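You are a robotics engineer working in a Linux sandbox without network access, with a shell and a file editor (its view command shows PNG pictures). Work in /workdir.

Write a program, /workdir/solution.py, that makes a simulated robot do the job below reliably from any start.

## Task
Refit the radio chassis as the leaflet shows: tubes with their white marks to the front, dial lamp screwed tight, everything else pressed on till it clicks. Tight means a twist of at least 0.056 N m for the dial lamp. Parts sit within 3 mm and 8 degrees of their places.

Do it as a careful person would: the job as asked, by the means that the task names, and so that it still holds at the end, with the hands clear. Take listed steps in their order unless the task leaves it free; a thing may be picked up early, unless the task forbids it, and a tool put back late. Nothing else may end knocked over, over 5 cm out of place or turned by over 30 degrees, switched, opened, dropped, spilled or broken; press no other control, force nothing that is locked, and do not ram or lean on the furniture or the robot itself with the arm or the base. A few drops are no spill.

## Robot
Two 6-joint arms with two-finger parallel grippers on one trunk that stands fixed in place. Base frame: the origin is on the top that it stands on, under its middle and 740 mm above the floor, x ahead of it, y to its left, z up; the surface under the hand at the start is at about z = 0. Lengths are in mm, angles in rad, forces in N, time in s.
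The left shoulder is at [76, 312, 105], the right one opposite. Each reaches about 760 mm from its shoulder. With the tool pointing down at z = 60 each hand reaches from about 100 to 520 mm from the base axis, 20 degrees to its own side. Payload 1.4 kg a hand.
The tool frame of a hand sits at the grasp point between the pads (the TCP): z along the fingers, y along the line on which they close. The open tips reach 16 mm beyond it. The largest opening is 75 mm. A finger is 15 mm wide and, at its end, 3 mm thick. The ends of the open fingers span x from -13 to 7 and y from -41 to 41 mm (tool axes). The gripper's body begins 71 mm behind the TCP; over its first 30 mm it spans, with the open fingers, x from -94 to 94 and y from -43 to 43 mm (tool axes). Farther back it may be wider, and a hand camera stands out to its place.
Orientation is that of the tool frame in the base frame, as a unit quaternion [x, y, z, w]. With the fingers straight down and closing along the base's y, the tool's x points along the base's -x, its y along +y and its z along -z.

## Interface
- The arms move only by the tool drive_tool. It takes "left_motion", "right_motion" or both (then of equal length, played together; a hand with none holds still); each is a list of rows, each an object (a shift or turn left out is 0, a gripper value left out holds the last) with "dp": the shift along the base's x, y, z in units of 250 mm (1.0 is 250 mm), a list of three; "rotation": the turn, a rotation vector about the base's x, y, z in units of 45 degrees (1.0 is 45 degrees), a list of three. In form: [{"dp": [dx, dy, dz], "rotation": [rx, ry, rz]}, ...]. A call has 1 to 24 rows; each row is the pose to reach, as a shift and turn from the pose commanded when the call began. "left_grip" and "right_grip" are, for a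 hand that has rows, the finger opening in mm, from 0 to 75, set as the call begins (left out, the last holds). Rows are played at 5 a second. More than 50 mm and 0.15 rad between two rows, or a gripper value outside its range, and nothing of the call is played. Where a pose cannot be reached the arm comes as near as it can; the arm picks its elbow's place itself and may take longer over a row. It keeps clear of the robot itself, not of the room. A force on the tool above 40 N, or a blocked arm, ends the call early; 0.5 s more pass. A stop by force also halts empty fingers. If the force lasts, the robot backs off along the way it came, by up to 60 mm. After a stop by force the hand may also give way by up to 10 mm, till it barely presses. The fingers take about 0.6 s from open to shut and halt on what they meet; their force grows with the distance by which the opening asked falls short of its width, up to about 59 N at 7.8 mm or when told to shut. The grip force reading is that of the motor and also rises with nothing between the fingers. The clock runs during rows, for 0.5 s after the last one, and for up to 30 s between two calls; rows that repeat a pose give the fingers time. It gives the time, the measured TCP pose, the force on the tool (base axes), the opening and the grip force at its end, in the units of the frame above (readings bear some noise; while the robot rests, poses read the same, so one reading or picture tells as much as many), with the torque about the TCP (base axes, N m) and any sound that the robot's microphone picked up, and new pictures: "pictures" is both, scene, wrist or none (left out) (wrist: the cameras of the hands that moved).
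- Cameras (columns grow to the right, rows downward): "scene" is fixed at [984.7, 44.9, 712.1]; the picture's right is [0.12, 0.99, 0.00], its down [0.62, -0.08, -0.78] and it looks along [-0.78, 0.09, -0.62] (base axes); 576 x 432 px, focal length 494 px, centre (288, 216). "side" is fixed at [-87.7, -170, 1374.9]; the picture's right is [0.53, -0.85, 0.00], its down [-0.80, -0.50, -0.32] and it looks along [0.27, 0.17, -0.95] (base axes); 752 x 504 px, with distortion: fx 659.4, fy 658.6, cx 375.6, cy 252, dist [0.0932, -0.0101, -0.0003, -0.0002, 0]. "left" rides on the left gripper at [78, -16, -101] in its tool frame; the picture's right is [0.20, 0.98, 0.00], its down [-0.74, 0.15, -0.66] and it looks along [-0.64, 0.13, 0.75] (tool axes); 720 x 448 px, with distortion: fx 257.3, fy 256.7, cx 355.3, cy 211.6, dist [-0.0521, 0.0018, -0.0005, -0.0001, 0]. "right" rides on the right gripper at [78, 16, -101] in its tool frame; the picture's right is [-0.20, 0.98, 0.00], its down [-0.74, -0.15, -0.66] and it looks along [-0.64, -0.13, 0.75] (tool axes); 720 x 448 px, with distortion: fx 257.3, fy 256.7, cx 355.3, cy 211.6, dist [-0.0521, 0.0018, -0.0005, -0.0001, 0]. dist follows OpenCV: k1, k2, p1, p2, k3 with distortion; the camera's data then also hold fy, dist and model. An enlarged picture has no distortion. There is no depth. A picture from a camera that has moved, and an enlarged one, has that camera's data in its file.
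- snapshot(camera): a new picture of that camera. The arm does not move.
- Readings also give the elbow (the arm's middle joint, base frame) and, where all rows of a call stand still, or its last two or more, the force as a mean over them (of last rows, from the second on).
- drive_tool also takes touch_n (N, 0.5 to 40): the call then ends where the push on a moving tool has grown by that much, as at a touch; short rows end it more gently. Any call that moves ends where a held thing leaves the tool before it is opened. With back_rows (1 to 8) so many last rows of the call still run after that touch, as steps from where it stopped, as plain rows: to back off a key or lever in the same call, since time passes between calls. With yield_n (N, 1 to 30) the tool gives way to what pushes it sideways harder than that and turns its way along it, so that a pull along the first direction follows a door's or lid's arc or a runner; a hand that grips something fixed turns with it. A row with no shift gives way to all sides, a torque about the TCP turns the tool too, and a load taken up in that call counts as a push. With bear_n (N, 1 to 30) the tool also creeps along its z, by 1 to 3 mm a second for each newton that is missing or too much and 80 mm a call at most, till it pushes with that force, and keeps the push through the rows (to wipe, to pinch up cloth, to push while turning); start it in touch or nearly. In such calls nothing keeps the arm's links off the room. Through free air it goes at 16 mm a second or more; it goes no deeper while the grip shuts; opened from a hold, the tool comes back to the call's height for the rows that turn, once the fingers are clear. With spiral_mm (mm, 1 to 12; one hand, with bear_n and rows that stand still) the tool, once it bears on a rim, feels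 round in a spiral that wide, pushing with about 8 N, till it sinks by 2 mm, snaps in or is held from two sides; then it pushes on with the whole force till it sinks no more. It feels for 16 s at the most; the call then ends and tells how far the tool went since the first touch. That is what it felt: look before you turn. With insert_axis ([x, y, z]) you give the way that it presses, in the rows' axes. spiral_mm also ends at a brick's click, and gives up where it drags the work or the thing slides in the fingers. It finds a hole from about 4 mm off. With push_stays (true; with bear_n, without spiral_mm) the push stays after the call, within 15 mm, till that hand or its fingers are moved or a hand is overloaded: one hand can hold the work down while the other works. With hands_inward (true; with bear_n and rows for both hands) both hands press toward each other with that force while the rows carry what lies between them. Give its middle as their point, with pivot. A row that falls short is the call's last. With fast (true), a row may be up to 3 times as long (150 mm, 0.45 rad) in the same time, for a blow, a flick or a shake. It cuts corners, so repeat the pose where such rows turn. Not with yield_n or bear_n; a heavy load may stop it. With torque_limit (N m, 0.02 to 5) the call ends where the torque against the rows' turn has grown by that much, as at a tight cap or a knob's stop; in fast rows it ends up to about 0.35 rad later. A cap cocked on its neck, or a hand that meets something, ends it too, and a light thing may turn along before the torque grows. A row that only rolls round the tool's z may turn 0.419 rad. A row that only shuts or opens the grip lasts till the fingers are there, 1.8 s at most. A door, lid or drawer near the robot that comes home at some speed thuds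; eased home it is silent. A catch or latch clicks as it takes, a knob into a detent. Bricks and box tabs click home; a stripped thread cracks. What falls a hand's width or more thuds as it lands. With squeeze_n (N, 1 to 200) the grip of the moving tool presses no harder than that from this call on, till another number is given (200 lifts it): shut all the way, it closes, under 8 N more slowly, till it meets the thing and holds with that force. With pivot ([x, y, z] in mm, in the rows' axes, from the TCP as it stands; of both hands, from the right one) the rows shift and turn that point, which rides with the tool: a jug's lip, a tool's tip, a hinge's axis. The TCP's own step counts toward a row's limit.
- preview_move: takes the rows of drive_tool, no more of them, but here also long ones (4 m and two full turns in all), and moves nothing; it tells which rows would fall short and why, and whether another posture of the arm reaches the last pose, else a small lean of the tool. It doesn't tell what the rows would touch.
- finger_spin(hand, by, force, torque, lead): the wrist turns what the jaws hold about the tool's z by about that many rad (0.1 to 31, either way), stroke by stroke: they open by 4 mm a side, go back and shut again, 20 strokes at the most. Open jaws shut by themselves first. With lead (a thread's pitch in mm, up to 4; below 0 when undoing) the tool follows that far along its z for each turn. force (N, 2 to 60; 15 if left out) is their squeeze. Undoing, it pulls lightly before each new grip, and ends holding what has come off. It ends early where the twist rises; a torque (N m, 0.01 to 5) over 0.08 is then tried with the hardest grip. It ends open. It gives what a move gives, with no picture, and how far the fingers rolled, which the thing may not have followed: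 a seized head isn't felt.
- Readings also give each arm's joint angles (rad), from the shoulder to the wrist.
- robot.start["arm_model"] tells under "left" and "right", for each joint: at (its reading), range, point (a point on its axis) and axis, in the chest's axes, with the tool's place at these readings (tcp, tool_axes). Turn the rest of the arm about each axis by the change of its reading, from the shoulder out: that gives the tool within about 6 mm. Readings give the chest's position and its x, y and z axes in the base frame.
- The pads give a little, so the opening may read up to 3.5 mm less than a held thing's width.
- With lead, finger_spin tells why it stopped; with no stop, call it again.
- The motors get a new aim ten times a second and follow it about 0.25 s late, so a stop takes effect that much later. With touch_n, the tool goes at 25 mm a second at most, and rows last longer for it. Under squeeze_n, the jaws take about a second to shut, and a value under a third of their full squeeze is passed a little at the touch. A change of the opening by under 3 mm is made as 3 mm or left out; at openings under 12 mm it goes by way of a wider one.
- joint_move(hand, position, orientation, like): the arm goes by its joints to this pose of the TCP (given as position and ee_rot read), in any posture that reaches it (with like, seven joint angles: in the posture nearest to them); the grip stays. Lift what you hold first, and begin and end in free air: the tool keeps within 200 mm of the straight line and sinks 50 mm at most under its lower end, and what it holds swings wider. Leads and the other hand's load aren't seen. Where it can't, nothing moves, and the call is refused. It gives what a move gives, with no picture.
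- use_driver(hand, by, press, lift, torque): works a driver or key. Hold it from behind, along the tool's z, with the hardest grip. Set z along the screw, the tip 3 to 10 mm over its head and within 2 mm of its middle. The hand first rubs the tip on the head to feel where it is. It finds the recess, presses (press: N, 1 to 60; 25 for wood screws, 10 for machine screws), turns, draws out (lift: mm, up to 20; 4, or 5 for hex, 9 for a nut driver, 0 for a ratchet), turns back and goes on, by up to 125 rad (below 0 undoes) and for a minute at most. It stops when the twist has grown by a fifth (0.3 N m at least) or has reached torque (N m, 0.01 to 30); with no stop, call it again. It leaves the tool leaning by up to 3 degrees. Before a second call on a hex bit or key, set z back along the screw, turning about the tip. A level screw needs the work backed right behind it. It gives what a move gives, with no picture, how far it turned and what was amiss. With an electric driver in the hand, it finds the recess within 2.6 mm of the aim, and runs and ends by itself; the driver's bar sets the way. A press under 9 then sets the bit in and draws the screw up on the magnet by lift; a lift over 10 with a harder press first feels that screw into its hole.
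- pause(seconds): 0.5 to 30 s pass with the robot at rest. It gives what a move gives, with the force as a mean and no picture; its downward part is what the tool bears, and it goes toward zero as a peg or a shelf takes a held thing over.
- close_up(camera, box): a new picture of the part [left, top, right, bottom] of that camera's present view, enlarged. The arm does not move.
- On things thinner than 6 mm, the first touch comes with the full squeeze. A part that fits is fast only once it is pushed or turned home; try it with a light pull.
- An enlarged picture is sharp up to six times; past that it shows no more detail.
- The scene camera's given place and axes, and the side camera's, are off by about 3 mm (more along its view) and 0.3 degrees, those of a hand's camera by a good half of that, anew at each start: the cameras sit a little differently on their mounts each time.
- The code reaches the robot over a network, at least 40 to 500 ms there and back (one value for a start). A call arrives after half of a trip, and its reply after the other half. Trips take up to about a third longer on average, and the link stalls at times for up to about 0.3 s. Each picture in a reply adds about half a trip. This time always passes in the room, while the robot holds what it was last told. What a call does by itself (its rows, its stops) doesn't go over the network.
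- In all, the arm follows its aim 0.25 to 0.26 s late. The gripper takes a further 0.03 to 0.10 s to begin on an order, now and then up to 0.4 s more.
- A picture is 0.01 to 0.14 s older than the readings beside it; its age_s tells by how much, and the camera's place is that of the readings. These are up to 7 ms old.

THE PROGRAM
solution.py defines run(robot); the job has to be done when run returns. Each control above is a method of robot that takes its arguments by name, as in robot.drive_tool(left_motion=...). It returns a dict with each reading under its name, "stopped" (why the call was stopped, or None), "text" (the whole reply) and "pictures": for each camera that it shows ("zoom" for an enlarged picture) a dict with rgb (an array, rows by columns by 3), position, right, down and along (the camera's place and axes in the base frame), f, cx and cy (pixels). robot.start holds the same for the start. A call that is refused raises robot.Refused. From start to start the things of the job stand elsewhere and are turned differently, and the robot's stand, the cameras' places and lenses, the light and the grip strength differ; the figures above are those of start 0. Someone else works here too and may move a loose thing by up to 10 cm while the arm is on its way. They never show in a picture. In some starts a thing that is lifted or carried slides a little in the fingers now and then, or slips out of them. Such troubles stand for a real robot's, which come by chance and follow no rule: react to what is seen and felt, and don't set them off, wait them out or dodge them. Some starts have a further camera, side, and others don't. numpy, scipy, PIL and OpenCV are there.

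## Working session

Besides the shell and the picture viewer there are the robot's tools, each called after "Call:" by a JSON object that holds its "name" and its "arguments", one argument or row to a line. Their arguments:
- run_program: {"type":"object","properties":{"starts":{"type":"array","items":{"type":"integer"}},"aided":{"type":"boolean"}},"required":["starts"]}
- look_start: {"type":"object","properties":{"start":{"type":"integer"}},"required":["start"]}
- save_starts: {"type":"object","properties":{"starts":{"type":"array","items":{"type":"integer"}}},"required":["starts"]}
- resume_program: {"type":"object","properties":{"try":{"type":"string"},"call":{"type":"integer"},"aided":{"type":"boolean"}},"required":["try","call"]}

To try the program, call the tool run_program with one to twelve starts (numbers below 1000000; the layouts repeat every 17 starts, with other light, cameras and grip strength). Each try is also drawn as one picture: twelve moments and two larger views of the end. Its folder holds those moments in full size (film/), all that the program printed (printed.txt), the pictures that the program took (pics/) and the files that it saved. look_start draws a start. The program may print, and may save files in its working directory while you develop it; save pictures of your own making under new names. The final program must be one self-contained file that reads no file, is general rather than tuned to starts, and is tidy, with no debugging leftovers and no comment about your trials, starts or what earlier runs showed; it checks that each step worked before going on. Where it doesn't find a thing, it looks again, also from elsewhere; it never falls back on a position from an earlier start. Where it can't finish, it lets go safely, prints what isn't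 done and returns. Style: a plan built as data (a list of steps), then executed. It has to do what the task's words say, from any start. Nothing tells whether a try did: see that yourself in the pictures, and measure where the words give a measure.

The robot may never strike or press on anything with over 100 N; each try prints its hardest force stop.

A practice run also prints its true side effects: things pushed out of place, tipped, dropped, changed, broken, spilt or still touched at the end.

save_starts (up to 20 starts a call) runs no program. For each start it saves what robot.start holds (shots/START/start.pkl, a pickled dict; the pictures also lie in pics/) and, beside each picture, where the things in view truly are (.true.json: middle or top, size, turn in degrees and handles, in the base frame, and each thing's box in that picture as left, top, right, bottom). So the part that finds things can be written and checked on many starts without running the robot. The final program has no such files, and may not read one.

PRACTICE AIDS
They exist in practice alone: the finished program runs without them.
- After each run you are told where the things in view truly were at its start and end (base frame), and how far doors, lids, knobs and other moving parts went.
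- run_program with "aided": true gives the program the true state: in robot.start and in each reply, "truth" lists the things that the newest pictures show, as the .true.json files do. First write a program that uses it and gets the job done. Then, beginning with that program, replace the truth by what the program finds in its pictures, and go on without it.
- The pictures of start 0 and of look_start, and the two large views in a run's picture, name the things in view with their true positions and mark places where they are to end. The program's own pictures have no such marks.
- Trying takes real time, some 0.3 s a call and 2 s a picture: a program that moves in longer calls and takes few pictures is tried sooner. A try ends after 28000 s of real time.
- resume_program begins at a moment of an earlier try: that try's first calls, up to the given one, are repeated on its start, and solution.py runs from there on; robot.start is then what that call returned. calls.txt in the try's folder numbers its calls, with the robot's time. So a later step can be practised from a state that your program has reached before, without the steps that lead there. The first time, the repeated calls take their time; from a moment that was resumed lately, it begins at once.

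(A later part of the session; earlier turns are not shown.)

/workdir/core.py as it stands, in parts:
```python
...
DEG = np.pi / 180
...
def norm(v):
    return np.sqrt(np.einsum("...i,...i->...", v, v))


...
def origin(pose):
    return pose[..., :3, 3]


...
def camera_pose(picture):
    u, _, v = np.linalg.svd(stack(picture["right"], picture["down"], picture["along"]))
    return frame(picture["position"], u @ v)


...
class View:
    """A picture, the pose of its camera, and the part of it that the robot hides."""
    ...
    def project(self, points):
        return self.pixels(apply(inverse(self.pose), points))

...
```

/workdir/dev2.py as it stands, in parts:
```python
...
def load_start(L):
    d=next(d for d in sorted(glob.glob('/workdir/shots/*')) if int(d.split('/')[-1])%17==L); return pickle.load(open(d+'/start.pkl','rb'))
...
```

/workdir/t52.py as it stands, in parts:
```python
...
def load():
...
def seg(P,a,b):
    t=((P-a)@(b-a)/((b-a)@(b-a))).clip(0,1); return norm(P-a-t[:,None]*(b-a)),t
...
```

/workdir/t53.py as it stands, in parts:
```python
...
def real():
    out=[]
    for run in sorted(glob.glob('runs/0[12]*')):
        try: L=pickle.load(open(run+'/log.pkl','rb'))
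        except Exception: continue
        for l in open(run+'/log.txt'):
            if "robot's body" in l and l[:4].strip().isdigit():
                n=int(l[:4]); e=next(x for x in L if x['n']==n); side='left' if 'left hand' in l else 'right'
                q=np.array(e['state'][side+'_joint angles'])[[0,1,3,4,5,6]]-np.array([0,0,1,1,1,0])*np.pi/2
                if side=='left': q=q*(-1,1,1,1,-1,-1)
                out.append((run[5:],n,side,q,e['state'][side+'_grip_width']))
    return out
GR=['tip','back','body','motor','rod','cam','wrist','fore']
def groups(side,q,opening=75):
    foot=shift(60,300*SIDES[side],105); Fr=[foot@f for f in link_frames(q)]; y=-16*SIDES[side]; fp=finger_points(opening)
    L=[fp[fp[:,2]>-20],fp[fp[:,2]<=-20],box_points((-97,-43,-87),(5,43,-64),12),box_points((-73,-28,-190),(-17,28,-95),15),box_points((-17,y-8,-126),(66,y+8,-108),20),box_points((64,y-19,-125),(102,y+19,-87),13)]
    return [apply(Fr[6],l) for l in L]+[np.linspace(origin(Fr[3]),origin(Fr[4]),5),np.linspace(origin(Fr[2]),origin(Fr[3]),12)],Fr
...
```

```bash
cd /workdir && sed -i "s#glob.glob('runs/0\[12\]\*')#glob.glob('runs/01[68]*')#" t53.py && python3 t53.py
```

```text
016_start2 1198 24 foot:tip 73 shoulder:cam 71 upper:cam 26 plate:tip 71
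016_start2 1199 24 foot:tip 73 shoulder:cam 71 upper:cam 25 plate:tip 71
016_start2 1201 24 foot:tip 45 shoulder:tip 52 upper:tip 54
016_start2 1202 24 foot:tip 56 shoulder:cam 69 upper:cam 22 plate:tip 72
016_start2 1203 24 foot:tip 56 shoulder:cam 69 upper:cam 22 plate:tip 72
018_start100 459 38 mast:body 68 mastfoot:back 66
018_start100 463 38 mast:body 66
018_start100 467 38 mast:body 56
018_start100 470 38 mast:body 54
018_start100 473 38 mast:body 54
018_start21 592 39 foot:tip 61 shoulder:back 62 upper:back 63 plate:tip 75
018_start27 114 23 foot:cam 31 shoulder:cam 72 upper:cam 73 plate:cam 14
018_start27 386 35 mast:motor 58 mastfoot:back 63
018_start27 390 35 mast:motor 60 mastfoot:body 76
018_start27 394 35 mast:motor 69 mastfoot:back 72
018_start27 401 35 mastfoot:body 37 plate:back 46
018_start28 125 27 foot:tip 35 shoulder:tip 63 upper:cam 23 plate:tip 72
018_start28 134 26 foot:tip 48 shoulder:tip 69 upper:cam 25 plate:tip 78
018_start28 143 26 foot:tip 48 shoulder:tip 69 upper:cam 25 plate:tip 78
018_start28 152 26 foot:tip 57 shoulder:back 62 upper:back 67 plate:tip 70
018_start28 161 27 foot:tip 55 shoulder:tip 72 upper:cam 26
018_start30 435 34 mast:motor 57 mastfoot:back 66
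018_start30 439 34 mast:motor 59
018_start30 446 34 mastfoot:body 31 plate:back 41
018_start33 626 75 foot:tip 51 shoulder:tip 64 upper:cam 23
018_start33 635 40 foot:tip 40 shoulder:tip 55 upper:tip 57 plate:tip 77
018_start33 642 75 foot:tip 39 shoulder:tip 47 upper:tip 53
018_start33 651 40 foot:tip 56 shoulder:cam 79 upper:cam 28 plate:tip 67
018_start33 660 36 foot:tip 32 shoulder:back 53 upper:back 55 plate:tip 49
018_start33 669 40 foot:tip 58 shoulder:cam 78 upper:cam 28 plate:tip 68
018_start41 605 74 foot:tip 37 shoulder:tip 64 upper:cam 27 plate:tip 57
018_start41 609 74 foot:tip 36 shoulder:tip 59 upper:cam 25 plate:tip 64
018_start41 618 35 foot:back 59 shoulder:back 57 upper:back 57
{'tip': np.float64(6.0), 'back': np.float64(5.0), 'body': np.float64(3.0), 'motor': np.float64(-2.0), 'rod': np.float64(-11.0), 'cam': np.float64(-1.0), 'wrist': np.float64(30.0), 'fore': np.float64(-7.0), 'mast': np.float64(9.0), 'mastfoot': np.float64(-4.0), 'foot': np.float64(8.0), 'shoulder': np.float64(31.0), 'upper': np.float64(27.0), 'plate': np.float64(17.0)} 929.8104468942703
blocked [-13.6  -6.2  -0.3   6.4  12.6  21.   60.6  99.8] free [-23.2 -12.4  -3.6   6.4  15.7]
100 left [ -79.   39.   19. -116.   27.   97.] (23.0, 0.087, 23)
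96 left [ -83.   36.  -10.  -48.    3. -104.] (20.0, 0.017, 23)
88 right [ 84.  37.  -0. -69.  28. -55.] (4.0, 0.017, 22) mast:fore 90
71 left [-81.  16.  28. -99.  35.  84.] (14.0, 0.052, 23) mastfoot:back 78
63 right [ 77.  33.   8. -92. -41.  -1.] (31.0, 0.087, 23) mastfoot:cam 58
61 left [-80.  32.  -7. -58.  41.   7.] (27.0, 0.07, 23) mast:cam 80 mastfoot:cam 56
56 left [ -88.   37.  -17.  -21.  -10. -104.] (10.0, 0.0, 22) mast:fore 72 mastfoot:back 57
38 left [-109.   31.   -5.  -34.  -47.   73.] (22.0, 0.087, 23) mast:fore 40 mastfoot:back 46
37 right [ 94.  36.  -5. -56.  11. -91.] (27.0, 0.105, 23) mast:fore 38 mastfoot:back 79
36 right [ 94.  35.   4. -76.  52. -45.] (42.0, 0.105, 21) mast:fore 38 mastfoot:cam 85
33 left [-85.  56. -23. -14. -64. -31.] (8.0, 0.035, 23) mast:cam 81 mastfoot:cam 29
33 left [-104.   -7.   33.  -11.  -17.   31.] (6.0, 0.07, 23) mast:body 46 mastfoot:body 88 foot:tip 81 upper:cam 86 plate:tip 79
31 left [-102.   -5.   38.  -25.  -54.   39.] (10.0, 0.087, 20) mast:motor 41 mastfoot:body 63
30 right [105.  -8.  36. -25.  52.  32.] (11.0, 0.087, 20) mast:body 41 mastfoot:back 65 foot:cam 76 shoulder:cam 76 upper:cam 77
25 left [-71.   7.  46. -20. -24.  69.] (2.0, 0.052, 20) foot:back 57 shoulder:back 78 upper:back 84 plate:back 47
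```

```bash
cd /workdir && python3 - <<'E'
from dev4 import *
import json
ims=[]
for cam in('scene','side'):
    d=json.load(open(f'start0/pics/000_{cam}.json')); rgb=cv2.imread(f'start0/pics/000_{cam}.png')[...,::-1]
    st=load_start(0)['pictures'][cam]; v=View(st,camera_pose(st)); k=2
    im=cv2.resize(st['rgb'][...,::-1],None,fx=k,fy=k,interpolation=cv2.INTER_CUBIC)
    for z in range(0,500,50):
        u=(v.project(np.array([0,0,z*1.]))+.5)*k; cv2.circle(im,tuple(u.astype(int)),3,(0,0,255),-1)
    u=((v.project(np.array([0,0,200.]))+.5)*k).astype(int)
    ims.append(cv2.warpAffine(im,np.array([[1,0,350-u[0]],[0,1,300-u[1]]],float),(700,600)))
cv2.imwrite('v/a.png',np.hstack(ims))
E
```

```text
(no output)
```

View /workdir/v/a.png

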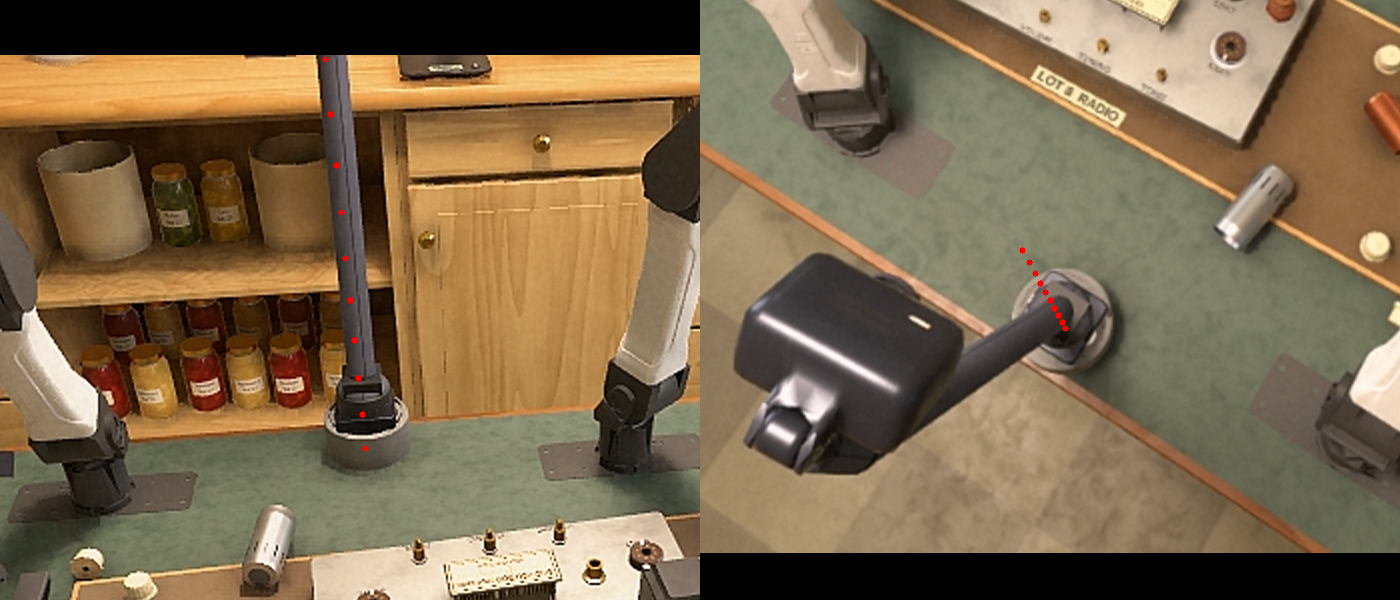

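```bash
cd /workdir && cat > t54.py <<'E'
from t53 import *
OB=['mast','mastfoot','foot','shoulder','upper','plate','other','fore']
def table(side,q,opening=75,lean=.3,x0=0):
    G_,Fr=groups(side,q,opening); c=np.array([60,300*SIDES[side],0.]); s=origin(Fr[1]); ax=Fr[1][:3,1]; T=np.zeros((len(G_),len(OB))); o=c*(1,-1,1)
    for i,P in enumerate(G_):
        r=norm(P[:,:2]); rf=norm((P-c)[:,:2])
        T[i]=[seg(P,np.array([x0,0,70.]),np.array([x0-lean*500,0,570]))[0].min(),np.hypot(np.maximum(r-52,0),np.maximum(P[:,2]-45,0)).min(),np.hypot(np.maximum(rf-40,0),np.maximum(P[:,2]-70,0)).min(),seg(P,s-20*ax,s+20*ax)[0].min(),seg(P,s,origin(Fr[2]))[0].min(),norm(np.maximum(np.abs(P-c)-(40,100,10),0)).min(),
          min(norm(np.maximum(np.abs(P-o)-(40,100,10),0)).min(),seg(P,o,o+(0,0,120))[0].min()-35),seg(P,origin(Fr[2]),origin(Fr[3]))[0].min()]
    T[7,2:6]=999; T[6:,7]=999; T[3,7]=999
    return T
def show(T): return ['%s:%s %.0f'%(OB[j],GR[T[:,j].argmin()],T[:,j].min()) for j in range(len(OB)) if T[:,j].min()<80]
if __name__=='__main__':
  B,F=load(); B=[b for b in B if b[3]<.3]
  for lean_,x0 in((.15,0),(.3,0),(.45,0)):
    X=np.array([table(b[0],b[1],75,lean_,x0) for b in B]+[table(f[0],f[1],75,lean_,x0) for f in F]); y=np.r_[np.ones(len(B)),np.zeros(len(F))]
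    def margin(p,X): return (X-p[:8,None]-p[None,8:]).reshape(len(X),-1)
    def loss(p):
        m=-2*np.log(np.exp(-margin(p,X)/2).sum(1)); z=m/3
        return np.log1p(np.logaddexp(0,np.where(y==1,z,-z))).sum()+1e-3*(p[:6]**2).sum()
    p=minimize(loss,np.r_[np.zeros(6),25,25,35,10,10,35,35,10,10,30]).x; print(lean_,{k:int(v) for k,v in zip(GR+OB,p.round())},loss(p))
    m=margin(p,X).min(1); print('blocked',np.percentile(m[y==1],[5,25,50,75,90,95,99,100]),'free',np.percentile(m[y==0],[0,1,5,25,50]))
  for i in np.argsort(-m*y)[:12]: print('%.0f'%m[i],B[i][0],(B[i][1]/DEG).round(),B[i][2:],*show(X[i]))
  for run,n,side,q,o in real(): T=table(side,q,75,lean_); print(run,n,'%.0f'%margin(p,T[None]).min(),*show(T))
E
python3 t54.py
```

```text
0.15 {'tip': 10, 'back': 6, 'body': 1, 'motor': -8, 'rod': -10, 'cam': 0, 'wrist': 41, 'fore': 30, 'mast': 16, 'mastfoot': -7, 'foot': 6, 'shoulder': 29, 'upper': 24, 'plate': 12, 'other': 7} 547.4713825432148
blocked [-14.8  -6.4  -0.4   6.2  12.1  15.7  26.1  35.4] free [-22.3 -11.7  -2.8   7.4  16.1]
0.3 {'tip': 9, 'back': 6, 'body': 1, 'motor': -7, 'rod': -9, 'cam': -1, 'wrist': 42, 'fore': 30, 'mast': 23, 'mastfoot': -6, 'foot': 7, 'shoulder': 29, 'upper': 25, 'plate': 13, 'other': 8} 546.9388535699566
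blocked [-14.2  -6.4  -0.3   6.2  12.1  16.5  31.5  42.3] free [-21.9 -11.1  -2.7   7.5  16.4]
0.45 {'tip': 8, 'back': 6, 'body': 1, 'motor': -8, 'rod': -7, 'cam': -1, 'wrist': 37, 'fore': 59, 'mast': 24, 'mastfoot': -7, 'foot': 7, 'shoulder': 29, 'upper': 25, 'plate': 13, 'other': 8} 550.8382376343436
blocked [-14.5  -6.4  -0.3   6.6  12.4  17.7  34.8  41.1] free [-21.7 -10.8  -2.6   7.5  16.7]
41 left [-104.   -7.   33.  -11.  -17.   31.] (6.0, 0.07, 23) mast:body 70 plate:tip 79
36 left [-102.   -5.   38.  -25.  -54.   39.] (10.0, 0.087, 20) mast:motor 65 mastfoot:body 63
36 left [-85.  56. -23. -14. -64. -31.] (8.0, 0.035, 23) mastfoot:cam 29 other:motor 68
36 right [105.  -8.  36. -25.  52.  32.] (11.0, 0.087, 20) mast:motor 65 mastfoot:back 65 foot:cam 76 shoulder:cam 76 upper:cam 77
35 left [-107.  -13.   26.  -18.  -50.   34.] (4.0, 0.035, 23) mast:body 79
35 right [109. -10.  33. -10.  42.  40.] (11.0, 0.087, 20) mast:back 66 shoulder:cam 75 upper:cam 63
35 left [-109.   -5.   29.  -14.  -41.   33.] (18.0, 0.175, 21) mast:body 60
34 right [101.   1.  30. -13.  44. -17.] (6.0, 0.052, 19) mast:motor 62 mastfoot:back 53 upper:cam 77
33 right [108.  -8.  23. -10.  39. -32.] (11.0, 0.105, 20) mast:body 70
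32 left [-103.   -5.   28.   -8.  -36.   30.] (4.0, 0.052, 21)
30 left [-105.   -5.   29.  -26.  -54.  -25.] (10.0, 0.052, 19) mast:motor 48 mastfoot:back 72
27 left [-105.   -4.   44.  -27.  -51.  -53.] (15.0, 0.122, 21) mast:motor 65 mastfoot:back 38 foot:cam 56 plate:cam 40
016_start2 1198 2 foot:tip 76 shoulder:cam 71 upper:cam 26 plate:tip 71
016_start2 1199 1 foot:tip 76 shoulder:cam 71 upper:cam 25 plate:tip 70
016_start2 1201 0 foot:tip 31 shoulder:tip 38 upper:tip 39
016_start2 1202 -2 foot:tip 57 shoulder:cam 69 upper:cam 22 plate:tip 70
016_start2 1203 -2 foot:tip 57 shoulder:cam 69 upper:cam 22 plate:tip 70
018_start100 459 33 mast:back 64 mastfoot:back 65
018_start100 463 36 mast:back 70
018_start100 467 34 mast:back 76
018_start100 470 34 mast:back 74
018_start100 473 34 mast:back 73
018_start21 592 10 foot:tip 45 shoulder:back 46 upper:back 46 plate:tip 62
018_start27 114 2 foot:cam 31 shoulder:cam 72 upper:cam 73 plate:cam 14
018_start27 386 49 mastfoot:body 63
018_start27 390 43 mastfoot:body 76
018_start27 394 41 mastfoot:back 72
018_start27 401 13 mastfoot:back 32 foot:back 77 plate:back 33
018_start28 125 -1 foot:tip 39 shoulder:tip 63 upper:cam 23 plate:tip 72
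018_start28 134 0 foot:tip 48 shoulder:tip 71 upper:cam 25 plate:tip 69
018_start28 143 0 foot:tip 47 shoulder:tip 71 upper:cam 25 plate:tip 68
018_start28 152 6 foot:tip 33 shoulder:back 42 upper:back 46 plate:tip 61
018_start28 161 2 foot:tip 61 shoulder:tip 74 upper:cam 26
018_start30 435 52 mast:body 79 mastfoot:body 66
018_start30 439 48
018_start30 446 8 mastfoot:back 20 foot:back 74 plate:back 28
018_start33 626 -2 foot:tip 51 shoulder:tip 64 upper:cam 23
018_start33 635 8 foot:tip 27 shoulder:tip 46 upper:tip 46 plate:tip 71
018_start33 642 9 foot:tip 39 shoulder:tip 47 upper:tip 53
018_start33 651 3 foot:tip 56 shoulder:cam 79 upper:cam 28 plate:tip 60
018_start33 660 0 foot:tip 16 shoulder:back 48 upper:back 48 plate:tip 36
018_start33 669 4 foot:tip 57 shoulder:cam 78 upper:cam 28 plate:tip 60
018_start41 605 3 foot:tip 37 shoulder:tip 64 upper:cam 27 plate:tip 57
018_start41 609 0 foot:tip 36 shoulder:tip 59 upper:cam 25 plate:tip 64
018_start41 618 12 foot:back 48 shoulder:back 48 upper:back 49
```

```bash
cd /workdir && cat > t55.py <<'E'
from dev4 import *
def Q(e,side):
    q=np.array(e['state'][side+'_joint angles'])[[0,1,3,4,5,6]]-np.array([0,0,1,1,1,0])*np.pi/2
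    return q*(-1,1,1,1,-1,-1) if side=='left' else q
if __name__=='__main__':
  for run in sys.argv[1:]:
    L=pickle.load(open('runs/'+run+'/log.pkl','rb')); print(run)
    for i,e in enumerate(L):
        if e['control']=='finger_spin':
            s=e['args']['hand']; p=next(x for x in L[i-1::-1] if s+'_joint angles' in x['state']); t=[t for t in e['state'].get('truth',[]) if 'lamp' in t['name']]
            print(' ',e['n'],s[0],'%.0fs'%(e['state']['clock']-p['state']['clock']),(Q(p,s)/DEG).round(),'->',(Q(e,s)/DEG).round(),np.round(np.array(e['state'][s+'_position'])-p['state'][s+'_position']),e['state']['fingers rolled'],e['state']['strokes'],str(e['state']['stopped'])[:22],t and (t[0]['yaw'],t[0]['tilt']))
E
python3 t55.py 018_start25 018_start22 018_start17 018_start41 018_start33 018_start20 018_start100 018_start30| cut -c1-190
```

```text
018_start25
  86 l 28s [-53.  25. -10. -18.   0.  95.] -> [-53.  21.  -0. -23.   1. 116.] [ -5.   1. -16.] 0.052 3 the arm has no room fo (150.0, 0)
  93 l 34s [-53.  25. -10. -18.   0.  95.] -> [-52.  23.  -5. -20.   0. 114.] [  4.   2. -14.] 0.035 2 the grip shut on nothi (147.0, 0)
  102 l 29s [-53.  25. -10. -18.   0.  95.] -> [-52.  24.  -6. -19.  -0. 114.] [  6.   2. -16.] 0.052 3 the arm has no room fo (148.0, 0)
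  111 l 27s [-53.  25. -10. -18.   0.  95.] -> [-52.  25.  -7. -19.  -0. 107.] [ 6.  3. -9.] 0.384 3 the arm has no room fo (139.0, 0)
  120 l 27s [-53.  25. -10. -18.   0.  95.] -> [-52.  24.  -7. -20.  -0. 108.] [  6.   2. -11.] 0.401 3 the arm has no room fo (130.0, 0)
  127 l 27s [-53.  25. -10. -18.   0.  95.] -> [-52.  25.  -8. -18.  -0. 107.] [  6.   2. -11.] 0.367 3 the arm has no room fo (122.0, 0)
  134 l 28s [-53.  25. -10. -18.   0.  95.] -> [-53.  21.   0. -24.   1. 116.] [ -4.   2. -18.] 0.052 3 the arm has no room fo (121.0, 0)
  144 l 30s [-53.  25. -10. -18.   0.  95.] -> [-52.  24.  -5. -19.   0. 117.] [  1.   1. -15.] 0.052 3 the arm has no room fo (117.0, 0)
  154 l 26s [-53.  25. -10. -18.   0.  95.] -> [-53.  22.  -3. -21.   0. 116.] [ -5.  -0. -18.] 0.052 3 the arm has no room fo (116.0, 0)
  161 l 28s [-53.  24. -10. -18.   0.  95.] -> [-52.  24.  -7. -18.  -0. 115.] [  5.   2. -12.] 0.052 3 the arm has no room fo (116.0, 0)
  168 l 29s [-53.  25. -10. -18.   0.  95.] -> [-53.  23.  -4. -20.  -0. 117.] [ -1.   0. -17.] 0.052 3 the arm has no room fo (115.0, 0)
  177 l 69s [-53.  25. -10. -18.   0.  95.] -> [-53.  20.  -2. -22.  -1. 116.] [2. 2. 0.] 0.227 3 None (103.0, 0)
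  199 l 27s [-54.  28. -14. -17.   0.  79.] -> [-52.  25.  -7. -19.  -1. 107.] [ 8.  3. -7.] 0.367 3 the arm has no room fo (95.0, 0)
  209 l 26s [-53.  28. -14. -17.   0.  79.] -> [-52.  25.  -8. -19.  -0. 107.] [ 6.  2. -8.] 0.367 3 the arm has no room fo (87.0, 0)
  218 l 70s [-53.  28. -14. -18.  -0.  79.] -> [-53.  24.  -3. -21.   6. 107.] [-16.  -1. -24.] 0.489 3 the force on the tool  (67.0, 0)
018_start22
  65 l 60s [-30.  25. -10. -14.  -2. -11.] -> [-34.  25.  -9. -15.  -2.  19.] [ 1. -2. -2.] 3.491 5 None (-95.0, 0)
  74 l 20s [-30.  25. -10. -14.  -2. -11.] -> [-38.  20.  -2. -17.  -4.  53.] [ 1.  4. -3.] 3.491 3 None (71.0, 0)
  80 l 28s [-30.  25. -10. -14.  -2. -11.] -> [-32.  24.  -8. -16.  -2.   7.] [-2.  2. -1.] 3.491 5 None (-127.0, 0)
  87 l 21s [-30.  25.  -9. -15.  -2. -11.] -> [-31.  25. -10. -14.  -2.  -6.] [-1. -0.  1.] 0.087 2 the twist at the wrist (-133.0, 0)
  92 l 94s [-30.  25.  -9. -15.  -2. -10.] -> [-27.  21.  -1. -21.  -2. -39.] [ -1.   4. -13.] 2.601 6 the twist at the wrist (61.0, 0)
  97 l 20s [-30.  25.  -9. -15.  -2. -11.] -> [-37.  21.  -2. -17.  -3.  55.] [ 1.  6. -4.] 3.491 3 None (-135.0, 0)
  108 l 27s [-30.  25.  -9. -15.  -2. -11.] -> [-25.  19.   1. -20.  -1. -62.] [ 0. -1. -6.] 2.112 4 the twist at the wrist (112.0, 0)
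  114 l 13s [-30.  25.  -9. -14.  -2. -11.] -> [-31.  25.  -9. -14.  -2.  -2.] [1. 2. 0.] 0.105 2 the twist at the wrist (108.0, 0)
  130 l 13s [-32.  25.  -9. -15.  -2.   2.] -> [-33.  25.  -9. -15.  -2.  10.] [1. 0. 0.] 0.087 2 the twist at the wrist (103.0, 0)
  136 l 13s [-32.  25.  -9. -15.  -2.   3.] -> [-32.  25.  -9. -15.  -1.   8.] [ 1. -1. -0.] 0.0 2 the twist at the wrist (103.0, 0)
  142 l 13s [-32.  25.  -9. -15.  -2.   3.] -> [-33.  25.  -9. -15.  -2.   9.] [ 0. -2.  0.] 0.07 2 the twist at the wrist (103.0, 0)
  148 l 13s [-32.  25.  -9. -15.  -2.   3.] -> [-33.  25.  -9. -16.  -2.   9.] [ 1. -1.  0.] 0.052 2 the twist at the wrist (103.0, 0)
  156 l 13s [-32.  25.  -9. -15.  -2.   2.] -> [-33.  25.  -9. -16.  -2.  10.] [ 2. -2.  1.] 0.07 2 the twist at the wrist (104.0, 0)
  167 l 13s [-32.  25.  -9. -15.  -2.   3.] -> [-33.  25.  -8. -16.  -2.   9.] [-0.  0.  0.] 0.087 2 the twist at the wrist (103.0, 0)
  175 l 22s [-32.  25.  -9. -15.  -2.   3.] -> [-33.  24.  -8. -15.  -2.  10.] [ 0. -0.  3.] 0.576 2 the twist at the wrist (104.0, 0)
  186 l 10s [-32.  25.  -9. -15.  -2.   2.] -> [-39.  17.   2. -17.  -2.  81.] [ 2.  2. -2.] 1.501 2 None (103.0, 0)
  197 l 10s [-32.  25.  -9. -15.  -2.   2.] -> [-39.  18.   1. -16.  -1.  81.] [ 2. -1. -1.] 1.501 2 None (103.0, 0)
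  208 l 10s [-32.  25.  -8. -15.  -2.   2.] -> [-39.  18.   2. -17.  -2.  80.] [ 1.  0. -3.] 1.501 2 None (103.0, 0)
  220 l 8s [-32.  25.  -8. -15.  -2.   2.] -> [-39.  16.   4. -18.  -2.  81.] [ 2. -0.  0.] 1.501 2 None (103.0, 0)
018_start17
  123 l 21s [-21.   6.  14. -23.   1.   4.] -> [-22.   6.  15. -23.   1.  17.] [-2.  2. -3.] 3.491 3 None (17.0, 0)
  130 l 30s [-20.   6.  14. -23.   1.   5.] -> [-24.  10.  12. -20.   1.  25.] [ 2. -3. -2.] 3.491 5 None (177.0, 0)
  137 l 22s [-21.   6.  15. -23.   0.   4.] -> [-22.   6.  15. -23.   1.  18.] [ 0.  3. -3.] 3.491 3 None (-20.0, 0)
  146 l 22s [-21.   7.  15. -24.   1.   5.] -> [-22.   6.  16. -23.   1.  18.] [-4.  5. -4.] 3.491 3 None (145.0, 0)
  153 l 29s [-21.   6.  15. -24.   1.   4.] -> [-22.   6.  16. -24.   1.  21.] [-1.  5. -2.] 3.491 4 None (-52.0, 0)
  160 l 18s [-20.   7.  15. -24.   1.   4.] -> [-26.   3.  19. -25.   0.  36.] [-2. -2. -1.] 1.71 3 the twist at the wrist (-146.0, 0)
  167 l 14s [-20.   6.  15. -24.   1.   4.] -> [-22.   6.  16. -25.   1.  11.] [ 1. -1. -1.] 0.035 2 the twist at the wrist (-146.0, 0)
018_start41
  93 l 26s [-34.  25.  -9. -14.   2.  26.] -> [-24.  19.   2. -19.   3. -68.] [ 0. -1. -9.] 1.257 3 the twist at the wrist (-166.0, 0)
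  101 l 30s [-34.  25.  -9. -14.   2.  26.] -> [-37.  21.  -2. -19.   1.  48.] [ 2. -1. -7.] 3.491 4 None (-8.0, 0)
  106 l 19s [-34.  25.  -9. -14.   2.  26.] -> [-38.  15.   6. -18.   2.  96.] [ 3.  2. -8.] 3.491 2 None (154.0, 0)
  117 l 52s [-34.  25.  -9. -14.   2.  26.] -> [-36.  22.  -3. -17.   3.  51.] [  0.   2. -10.] 3.491 5 None (-42.0, 0)
  124 l 27s [-34.  25.  -8. -15.   3.  26.] -> [-24.  19.   2. -20.   2. -70.] [ 0. -2. -7.] 1.257 3 the twist at the wrist (-118.0, 0)
  130 l 60s [-34.  25.  -8. -14.   2.  25.] -> [-38.  20.  -1. -18.   2.  62.] [ 0. -1. -6.] 3.491 4 None (40.0, 0)
  135 l 73s [-34.  25.  -8. -15.   2.  26.] -> [-31.  24.  -8. -15.   2.  -3.] [-6.  1.  1.] 2.129 4 the twist at the wrist (-81.0, 0)
  144 l 15s [-34.  25.  -8. -15.   2.  26.] -> [-35.  23.  -5. -17.   2.  34.] [-2.  0. -4.] 0.087 2 the twist at the wrist (-86.0, 0)
018_start33
  67 l 28s [-30.  27. -12. -14.   1.   1.] -> [-31.  27. -10. -15.   2.  18.] [-0.  2. -9.] 3.491 3 None (-15.0, 0)
  74 l 30s [-30.  27. -12. -14.   1.   1.] -> [-33.  26. -10. -16.   1.  22.] [ 2. -3. -4.] 3.491 5 None (145.0, 0)
  81 l 20s [-29.  26. -11. -15.   1.   1.] -> [-31.  27. -11. -15.   3.  15.] [-0. -0. -6.] 3.491 3 None (-52.0, 0)
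  90 l 41s [-30.  26. -11. -15.   1.   1.] -> [-24.  21.   0. -21.   1. -56.] [ -1.  -2. -17.] 1.955 5 the twist at the wrist (-175.0, 0)
  98 l 74s [-30.  26. -11. -15.   1.   1.] -> [-31.  24.  -8. -17.   2.  10.] [-5.  3. -1.] 2.915 4 None (19.0, 0)
  105 l 65s [-30.  26. -11. -16.   1.   1.] -> [-26.  24.  -7. -18.   1. -27.] [-0.  2. -1.] 2.827 5 the twist at the wrist (-180.0, 0)
  115 l 14s [-30.  26. -10. -16.   1.   1.] -> [-30.  25.  -9. -17.   1.   6.] [-0. -1. -3.] 0.035 2 the twist at the wrist (-176.0, 0)
018_start20
  62 l 28s [-16.  17.   1. -15.  -0.  -3.] -> [-17.  18.   1. -14.   1.  13.] [-2.  2. -3.] 3.491 4 None (15.0, 0)
  71 l 39s [-16.  17.   1. -15.  -0.  -3.] -> [-23.   3.  19. -17.   0. 117.] [-2.  3. -7.] 1.815 6 the arm has no room fo (-86.0, 0)
  78 l 13s [-16.  17.   1. -15.  -0.  -3.] -> [-17.  17.   1. -15.  -0.   5.] [-0. -1.  0.] 0.087 2 the twist at the wrist (-95.0, 0)
  83 l 39s [-16.  17.   1. -15.  -0.  -3.] -> [-24.   3.  19. -18.  -1. 117.] [-3.  1. -7.] 1.815 6 the arm has no room fo (166.0, 0)
  90 l 39s [-16.  18.   1. -15.  -1.  -3.] -> [-24.   3.  20. -19.  -1. 117.] [-3.  2. -8.] 1.815 6 the arm has no room fo (65.0, 0)
  97 l 27s [-16.  17.   1. -15.  -1.  -3.] -> [-17.  17.   2. -16.   1.  12.] [-2.  2. -2.] 3.491 4 None (-133.0, 0)
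  104 l 38s [-16.  17.   2. -15.  -0.  -3.] -> [-19.  18.   2. -15.  -0.  20.] [ 1.  0. -2.] 3.491 6 None (29.0, 0)
  111 l 41s [-16.  17.   2. -16.  -0.  -3.] -> [-24.   2.  21. -21.  -1. 117.] [-2.  2. -9.] 1.815 6 the arm has no room fo (-70.0, 0)
  120 l 14s [-16.  17.   2. -16.  -0.  -3.] -> [-17.  17.   2. -16.  -1.   4.] [-0. -1.  1.] 0.087 2 the twist at the wrist (-78.0, 0)
  125 l 16s [-16.  17.   2. -16.  -0.  -3.] -> [-22.  14.   6. -16.  -0.  51.] [ 2.  4. -1.] 0.977 2 the twist at the wrist (-136.0, 0)
  133 l 13s [-16.  17.   2. -16.  -1.  -3.] -> [-17.  17.   2. -16.  -0.   4.] [-0. -1.  0.] 0.07 2 the twist at the wrist (-142.0, 0)
  138 l 13s [-16.  17.   2. -16.  -0.  -3.] -> [-17.  17.   2. -16.  -0.   4.] [-0.  0.  0.] 0.035 2 the twist at the wrist (-150.0, 0)
018_start100
  93 l 30s [  3.   8.  11. -24.   0.   4.] -> [  1.   8.  13. -24.   1.  23.] [-1.  2. -3.] 3.491 5 None (73.0, 0)
  98 l 15s [  3.   8.  12. -24.  -0.   4.] -> [  1.   8.  12. -25.  -1.  11.] [ 0. -2. -2.] 0.087 2 the twist at the wrist (63.0, 0)
  107 l 32s [  3.   8.  12. -24.  -0.   4.] -> [ -1.   8.  12. -24.  -1.  23.] [ 0. -1. -3.] 3.491 5 None (-132.0, 0)
  112 l 30s [  3.   8.  12. -24.   0.   4.] -> [ -0.   6.  15. -26.   0.  25.] [-1.  2. -1.] 3.491 5 None (27.0, 0)
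  119 l 38s [  3.   8.  12. -24.  -0.   4.] -> [ -1.   9.  13. -24.  -1.  27.] [ 1.  1. -2.] 3.491 6 None (-174.0, 0)
  124 l 44s [  3.   8.  12. -24.   0.   4.] -> [ 11.   4.  19. -27.   1. -49.] [-2. -0. -6.] 1.972 5 the twist at the wrist (74.0, 0)
  132 l 29s [  3.   8.  12. -24.   0.   4.] -> [  6.   6.  15. -26.   1. -16.] [-2.  2. -2.] 2.67 4 the twist at the wrist (-81.0, 0)
  137 l 14s [  3.   8.  12. -24.   0.   4.] -> [  1.   8.  12. -24.  -0.  12.] [ 3. -2.  0.] 0.105 2 the twist at the wrist (-85.0, 0)
  142 l 14s [  3.   8.  13. -25.   0.   4.] -> [  2.   8.  13. -25.   0.  11.] [ 0. -1. -2.] 0.07 2 the twist at the wrist (-87.0, 0)
018_start30
  184 l 53s [-33.  24.  -8. -16.   0.  -2.] -> [-36.  21.  -5. -19.   1.  29.] [5. 0. 0.] 3.491 4 None (-102.0, 0)
  191 l 21s [-33.  24.  -8. -17.   0.  -2.] -> [-40.  17.   3. -21.  -1.  63.] [ 0.  2. -4.] 3.491 3 None (62.0, 0)
  197 l 57s [-33.  24.  -8. -16.   0.  -2.] -> [-37.  22.  -4. -18.   1.  35.] [ 0.  1. -5.] 3.491 5 None (-138.0, 0)
  206 l 56s [-33.  24.  -8. -16.   0.  -2.] -> [-36.  26.  -9. -15.   1.  23.] [ 0. -0. -4.] 3.491 5 None (30.0, 0)
  211 l 93s [-33.  24.  -7. -17.   1.  -2.] -> [-34.  20.  -3. -20.   1.   8.] [-4.  4.  3.] 2.897 5 None (-158.0, 0)
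  218 l 27s [-33.  24.  -7. -18.   0.  -2.] -> [-40.  18.   2. -20.  -0.  66.] [-0.  1. -4.] 3.491 3 None (5.0, 0)
  228 l 22s [-33.  24.  -7. -17.   0.  -2.] -> [-34.  23.  -4. -20.  -0.   4.] [ 0. -0. -8.] 0.105 2 the twist at the wrist (5.0, 0)
  233 l 13s [-33.  23.  -7. -17.   0.  -2.] -> [-34.  23.  -7. -17.   1.   5.] [-0. -1.  1.] 0.087 2 the twist at the wrist (1.0, 0)
```

```bash
cd /workdir && python3 t55.py 018_start21 018_start27 018_start29 | cut -c1-170; python3 - <<'E'
from t55 import *
L=pickle.load(open('runs/018_start29/log.pkl','rb'))
for e in L[22:33]:
    print(e['n'],e['control'],list(e['args'])[:2],*[(Q(e,s)/DEG).round() for s in SIDES if s+'_joint angles' in e['state']],e['state'].get('left_position'),e['state'].get('left_elbow'))
E
sed -n '1,45p' runs/018_start29/log.txt | cut -c1-150
```

```text
018_start21
  116 l 30s [-19.   5.  16. -20.   0.  -4.] -> [-23.   5.  17. -20.  -0.  14.] [-0.  0. -4.] 3.491 5 None (-138.0, 0)
  123 l 39s [-19.   5.  16. -20.   1.  -4.] -> [-22.   5.  17. -21.   1.  17.] [-1.  0. -4.] 3.491 6 None (21.0, 0)
  130 l 30s [-19.   5.  17. -21.   0.  -4.] -> [-22.   5.  17. -21.  -0.  12.] [-1. -1. -4.] 3.491 5 None (-174.0, 0)
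  137 l 30s [-19.   5.  17. -21.   0.  -4.] -> [-22.   6.  17. -21.   1.  15.] [-1.  1. -5.] 3.491 5 None (-8.0, 0)
  142 l 15s [-19.   5.  17. -21.   0.  -4.] -> [-21.   5.  17. -21.  -0.   3.] [ 0.  0. -1.] 0.087 2 the twist at the wrist (-17.0, 0)
  147 l 14s [-19.   5.  17. -21.   0.  -4.] -> [-21.   5.  17. -21.   0.   3.] [ 0.  0. -0.] 0.087 2 the twist at the wrist (-25.0, 0)
018_start27
  182 l 19s [-14.  17.   2. -17.  -2.   3.] -> [-15.  14.   6. -19.  -1.  18.] [-2.  4. -0.] 3.491 3 None (90.0, 0)
  187 l 36s [-14.  17.   2. -16.  -2.   3.] -> [-17.  16.   3. -16.  -2.  23.] [ 0.  1. -1.] 3.491 6 None (-111.0, 0)
  192 l 20s [-14.  17.   2. -17.  -2.   3.] -> [-15.  15.   5. -18.  -1.  18.] [-1.  1. -0.] 3.491 3 None (54.0, 0)
  197 l 36s [-14.  17.   3. -17.  -2.   3.] -> [-17.  16.   3. -17.  -2.  26.] [ 2.  0. -1.] 3.491 6 None (-144.0, 0)
  204 l 20s [-14.  17.   3. -17.  -2.   3.] -> [-15.  14.   6. -20.  -1.  17.] [-2.  2. -1.] 3.491 3 None (19.0, 0)
  211 l 33s [-14.  17.   3. -17.  -2.   3.] -> [ -7.  13.   8. -19.  -3. -53.] [-0. -0. -4.] 1.798 5 the twist at the wrist (-61.0, 0)
  217 l 13s [-14.  17.   3. -17.  -2.   3.] -> [-15.  17.   3. -17.  -2.  12.] [1. 0. 0.] 0.105 2 the twist at the wrist (-69.0, 0)
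018_start29
  131 l 22s [ -7.   4.  18. -18.   0.  -5.] -> [ -1.   2.  21. -21.  -3. -39.] [ 9.  8. -8.] 1.92 2 the grip shut on nothi (42.0, 0)
  136 l 58s [ -7.   4.  18. -18.   1.  -5.] -> [ -1.   0.  23. -20.  -0. -43.] [-2.  0. -6.] 2.112 4 the twist at the wrist (-49.0, 0)
  143 l 27s [ -7.   4.  18. -18.   0.  -5.] -> [-10.   1.  21. -21.  -0.  10.] [-2.  2. -3.] 3.491 5 None (136.0, 0)
  153 l 21s [ -7.   4.  18. -18.   0.  -5.] -> [-10.   1.  21. -20.  -0.   6.] [-4. -3. -2.] 3.491 3 None (-26.0, 0)
  163 l 64s [ -7.   4.  18. -18.   0.  -5.] -> [ -1.   2.  22. -20.   1. -35.] [ -3.  -1. -10.] 2.339 5 the twist at the wrist (-163.0, 0)
  168 l 19s [ -7.   4.  18. -18.   0.  -5.] -> [-14.   2.  21. -21.   1.  39.] [ 6. -4. -6.] 3.491 3 None (15.0, 0)
  175 l 14s [ -6.   4.  18. -18.   0.  -5.] -> [ -8.   4.  18. -19.   0.   3.] [ 1. -1. -1.] 0.087 2 the twist at the wrist (6.0, 0)
  185 l 30s [ -7.   4.  19. -19.   0.  -5.] -> [-10.   4.  19. -18.  -0.  14.] [-0.  0. -3.] 3.491 5 None (-178.0, 0)
  192 l 16s [ -7.   3.  19. -19.  -0.  -5.] -> [-11.   5.  18. -17.  -0.  20.] [-0.  2. -3.] 0.454 2 the twist at the wrist (153.0, 0)
  197 l 13s [ -7.   3.  19. -19.  -0.  -5.] -> [ -8.   3.  19. -19.  -0.   3.] [ 0. -0.  0.] 0.087 2 the twist at the wrist (148.0, 0)
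23 drive_tool ['right_motion', 'right_grip'] [ 55. -26.   6. -14.  -1.  -0.] [ 73. -33.  28.  -9.   1.  19.] [180.3, 474.4, 259.9] [4.0, 219.8, 340.9]
24 snapshot ['camera'] None None
25 drive_tool ['right_motion', 'right_grip'] [ 54. -27.   6. -15.  -1.  -0.] [  41.   20.  -12.  -14.   24. -103.] [181.0, 474.5, 260.5] [2.9, 220.0, 341.0]
26 snapshot ['camera'] None None
27 drive_tool ['right_motion', 'right_grip'] [ 54. -27.   6. -15.  -1.  -0.] [ 61.  30. -73.  -9.   9.   2.] [180.9, 474.4, 260.1] [2.9, 220.0, 341.0]
28 drive_tool ['right_motion', 'right_grip'] [ 55. -27.   6. -15.  -1.  -0.] [ 79.  19. -56. -12.  -3.  93.] [180.5, 474.8, 259.7] [2.9, 220.0, 341.0]
29 joint_move ['hand', 'position'] [ 55. -27.   6. -15.  -1.  -0.] [ 79.  19. -56. -11.  -3.  93.] [180.6, 474.5, 259.5] [2.9, 220.0, 341.0]
30 joint_move ['hand', 'position'] [ 55. -27.   6. -15.  -1.  -0.] [ 79.  19. -55. -12.  -3.  93.] [180.6, 474.5, 259.5] [2.9, 220.0, 341.0]
31 drive_tool ['right_motion', 'right_grip'] [ 55. -27.   6. -15.  -1.  -0.] [ 79.  19. -55. -12.  -3.  93.] [180.6, 474.5, 259.5] [2.9, 220.0, 341.0]
32 drive_tool ['right_motion'] [ 55. -27.   6. -15.  -1.  -0.] [-55. -26.   6. -14.   1.   0.] [180.8, 474.4, 259.5] [2.9, 220.0, 341.0]
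33 snapshot ['camera'] None None
   6   21   look l q0.74 n700 ch q0.74 n453 [7.5 7.2 9.1] [-0.3 -3.3  3.4]
   8   25   look l q0.75 n673 ch q0.76 n595 [-3.8 -3.5 -2.2] [ 0.4 -0.  -0.3]
   8   25 recal [ 1.  -0.5  0. ] [0. 0. 0.] chassis in board [9.4 2.2 0. ] [0. 0. 1.]
  10   29   look l q0.75 n1076 ch q0.77 n602 [-2.   1.1 -1.4] [-0.5 -0.2 -0.1]
  12   31   look l q0.76 n752 ch q0.78 n393 [ 0.6 -0.5  0.9] [ 0.2 -0.2 -0.2]
  14   34   look l q0.69 n738 ch q0.77 n413 [ 0.2 -0.1  0.1] [ 0.1 -0.2  0.3]
  14   34 recal [-0.2 -0.5  0. ] [ 0.  0. -0.] chassis in board [9.6 2.7 0. ] [0.  0.  1.1]
  17   42   look r q0.74 n622 ch q0.75 n478 [ 7.9  2.  -0.5] [ 0.1 -0.8  1.4]
  19   47   look r q0.69 n981 ch q0.71 n705 [ 0.4 -0.6 -2. ] [-0.9  0.6  0.6]
  19   47 recal [-0.  -0.1  0. ] [ 0.  0. -0.] chassis in board [9.6 2.8 0. ] [0.  0.  1.1]
  21   53   look r q0.66 n100 ch q0.71 n2 [ 2.7 -0.6 -0.2] [1.3 0.2 0.2]
  24   60   look r q0.63 n568 ch q0.63 n466 [-0.8  1.7  0.5] [-0.3  0.1 -0.2]
  26   65   look r q0.79 n140 ch q0.77 n20 [-1.1  1.   0.1] [ 0.1 -0.3  0.2]
  28   75    [drive_tool] the left forearm leant on something, up to 13 N | stopped in row 18 (left hand): the arm was blocked; the commanded pose is 
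Setback in 'find the radio and its parts': stopped in row 18 (left hand): the arm was blocked; the commanded pose is now the measured one.
  29   76 RECOVER real 198 cpu 16
  31   78     grip 75 -> 74.9
  36   98   look l q0.75 n704 ch q0.76 n459 [7.6 8.1 9.3] [-0.1 -2.9  3.2]
  38  102   look l q0.74 n538 ch q0.73 n484 [-4.6 -4.4 -3.4] [ 0.6 -0.4 -0.2]
  38  102 recal [ 1.1 -0.5  0. ] [0. 0. 0.] chassis in board [9.3 2.3 0. ] [0.  0.  1.1]
  40  107   look l q0.73 n1179 ch q0.75 n694 [-2.7  1.7 -0.4] [-0.9 -0.9  0. ]
  42  110   look l q0.77 n728 ch q0.78 n411 [-0.   0.3  0.6] [0.4 0.1 0.3]
  44  113   look l q0.70 n743 ch q0.77 n418 [ 0.4 -0.9 -0.4] [-0.2 -0.1 -0.1]
  44  113 recal [-0.2 -0.5  0. ] [0. 0. 0.] chassis in board [9.5 2.8 0. ] [0.  0.  1.1]
  47  122   look r q0.74 n572 ch q0.75 n468 [8.4 3.1 1.6] [ 0.6 -0.8  1.3]
  49  125   look r q0.72 n398 ch q0.76 n314 [ 0.2 -1.  -5.5] [-1.5 -0.2  0.4]
  49  125 recal [-0.1  0.   0. ] [ 0.  0. -0.] chassis in board [9.6 2.8 0. ] [0.  0.  1.1]
  51  128   look r q0.67 n100 ch q0.00 n0 [ 2.9 -4.   2.2] [ 0.3 -0.1  0. ]
  53  134   look r q0.66 n776 ch q0.67 n361 [-1.4  1.4  2. ] [-0.1  0.5 -0.2]
  55  139   look r q0.74 n149 ch q0.86 n26 [ 1.4  0.9 -1. ] [ 0.3 -0.   0.1]
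  57  142   look r q0.76 n554 ch q0.78 n435 [-0.6 -0.3 -0.8] [-0.3 -0.  -0. ]
  60  152   look r q0.72 n655 ch q0.67 n370 [-1.9  1.1  0.7] [ 0.1 -0.2  0.2]
  60  152 recal [0. 0. 0.] [0. 0. 0.] chassis in board [9.6 2.7 0. ] [0.  0.  1.1]
  60  152   found cover@[381. -83.  27.] lean 89 T[-1. -1.  0.] z27 tilt 90 yaw 113.0
  60  152   found cover@[170.  57.  27.] lean 89 T[-1. -2.  0.] z27 tilt 89 yaw 107.0
  60  152   found shield@[179. -33.  29.] lean 89 T[-1.  0. -0.] z29 tilt 89 yaw 234.0
  60  152   found shield@[ 314. -216.   28.] lean 86 T[-3.  3.  1.] z29 tilt 90 yaw 13.0
  60  152   found large@[371. 553.  67.] lean 0 T[ 1. -1. -0.] z67 tilt 0 yaw 0.0
  60  152   found small@[370. 488.  54.] lean 0 T[ 1. -1. -1.] z53 tilt 0 yaw 20.0
  60  152   found small@[370. 423.  54.] lean 0 T[ 1. -1. -1.] z53 tilt 0 yaw -15.0
  60  152   found black@[295. 488.  44.] lean 0 T[ 1. -1.  0.] z44 tilt 0 yaw 10.0
  60  152   found black@[295. 552.  44.] lean 0 T[1. 0. 0.] z44 tilt 0 yaw -25.0
  60  152   found knob@[  66. -140.   10.] lean 0 T[-1.  0. -0.] z10 tilt 0 yaw -29.0
  60  152   found knob@[ 222. -210.   19.] lean 0 T[-2. -0. -0.] z19 tilt 0 yaw 260.0
  60  152   found knob@[280. -41.  19.] lean 0 T[-1. -1. -0.] z19 tilt 0 yaw -36.0
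```

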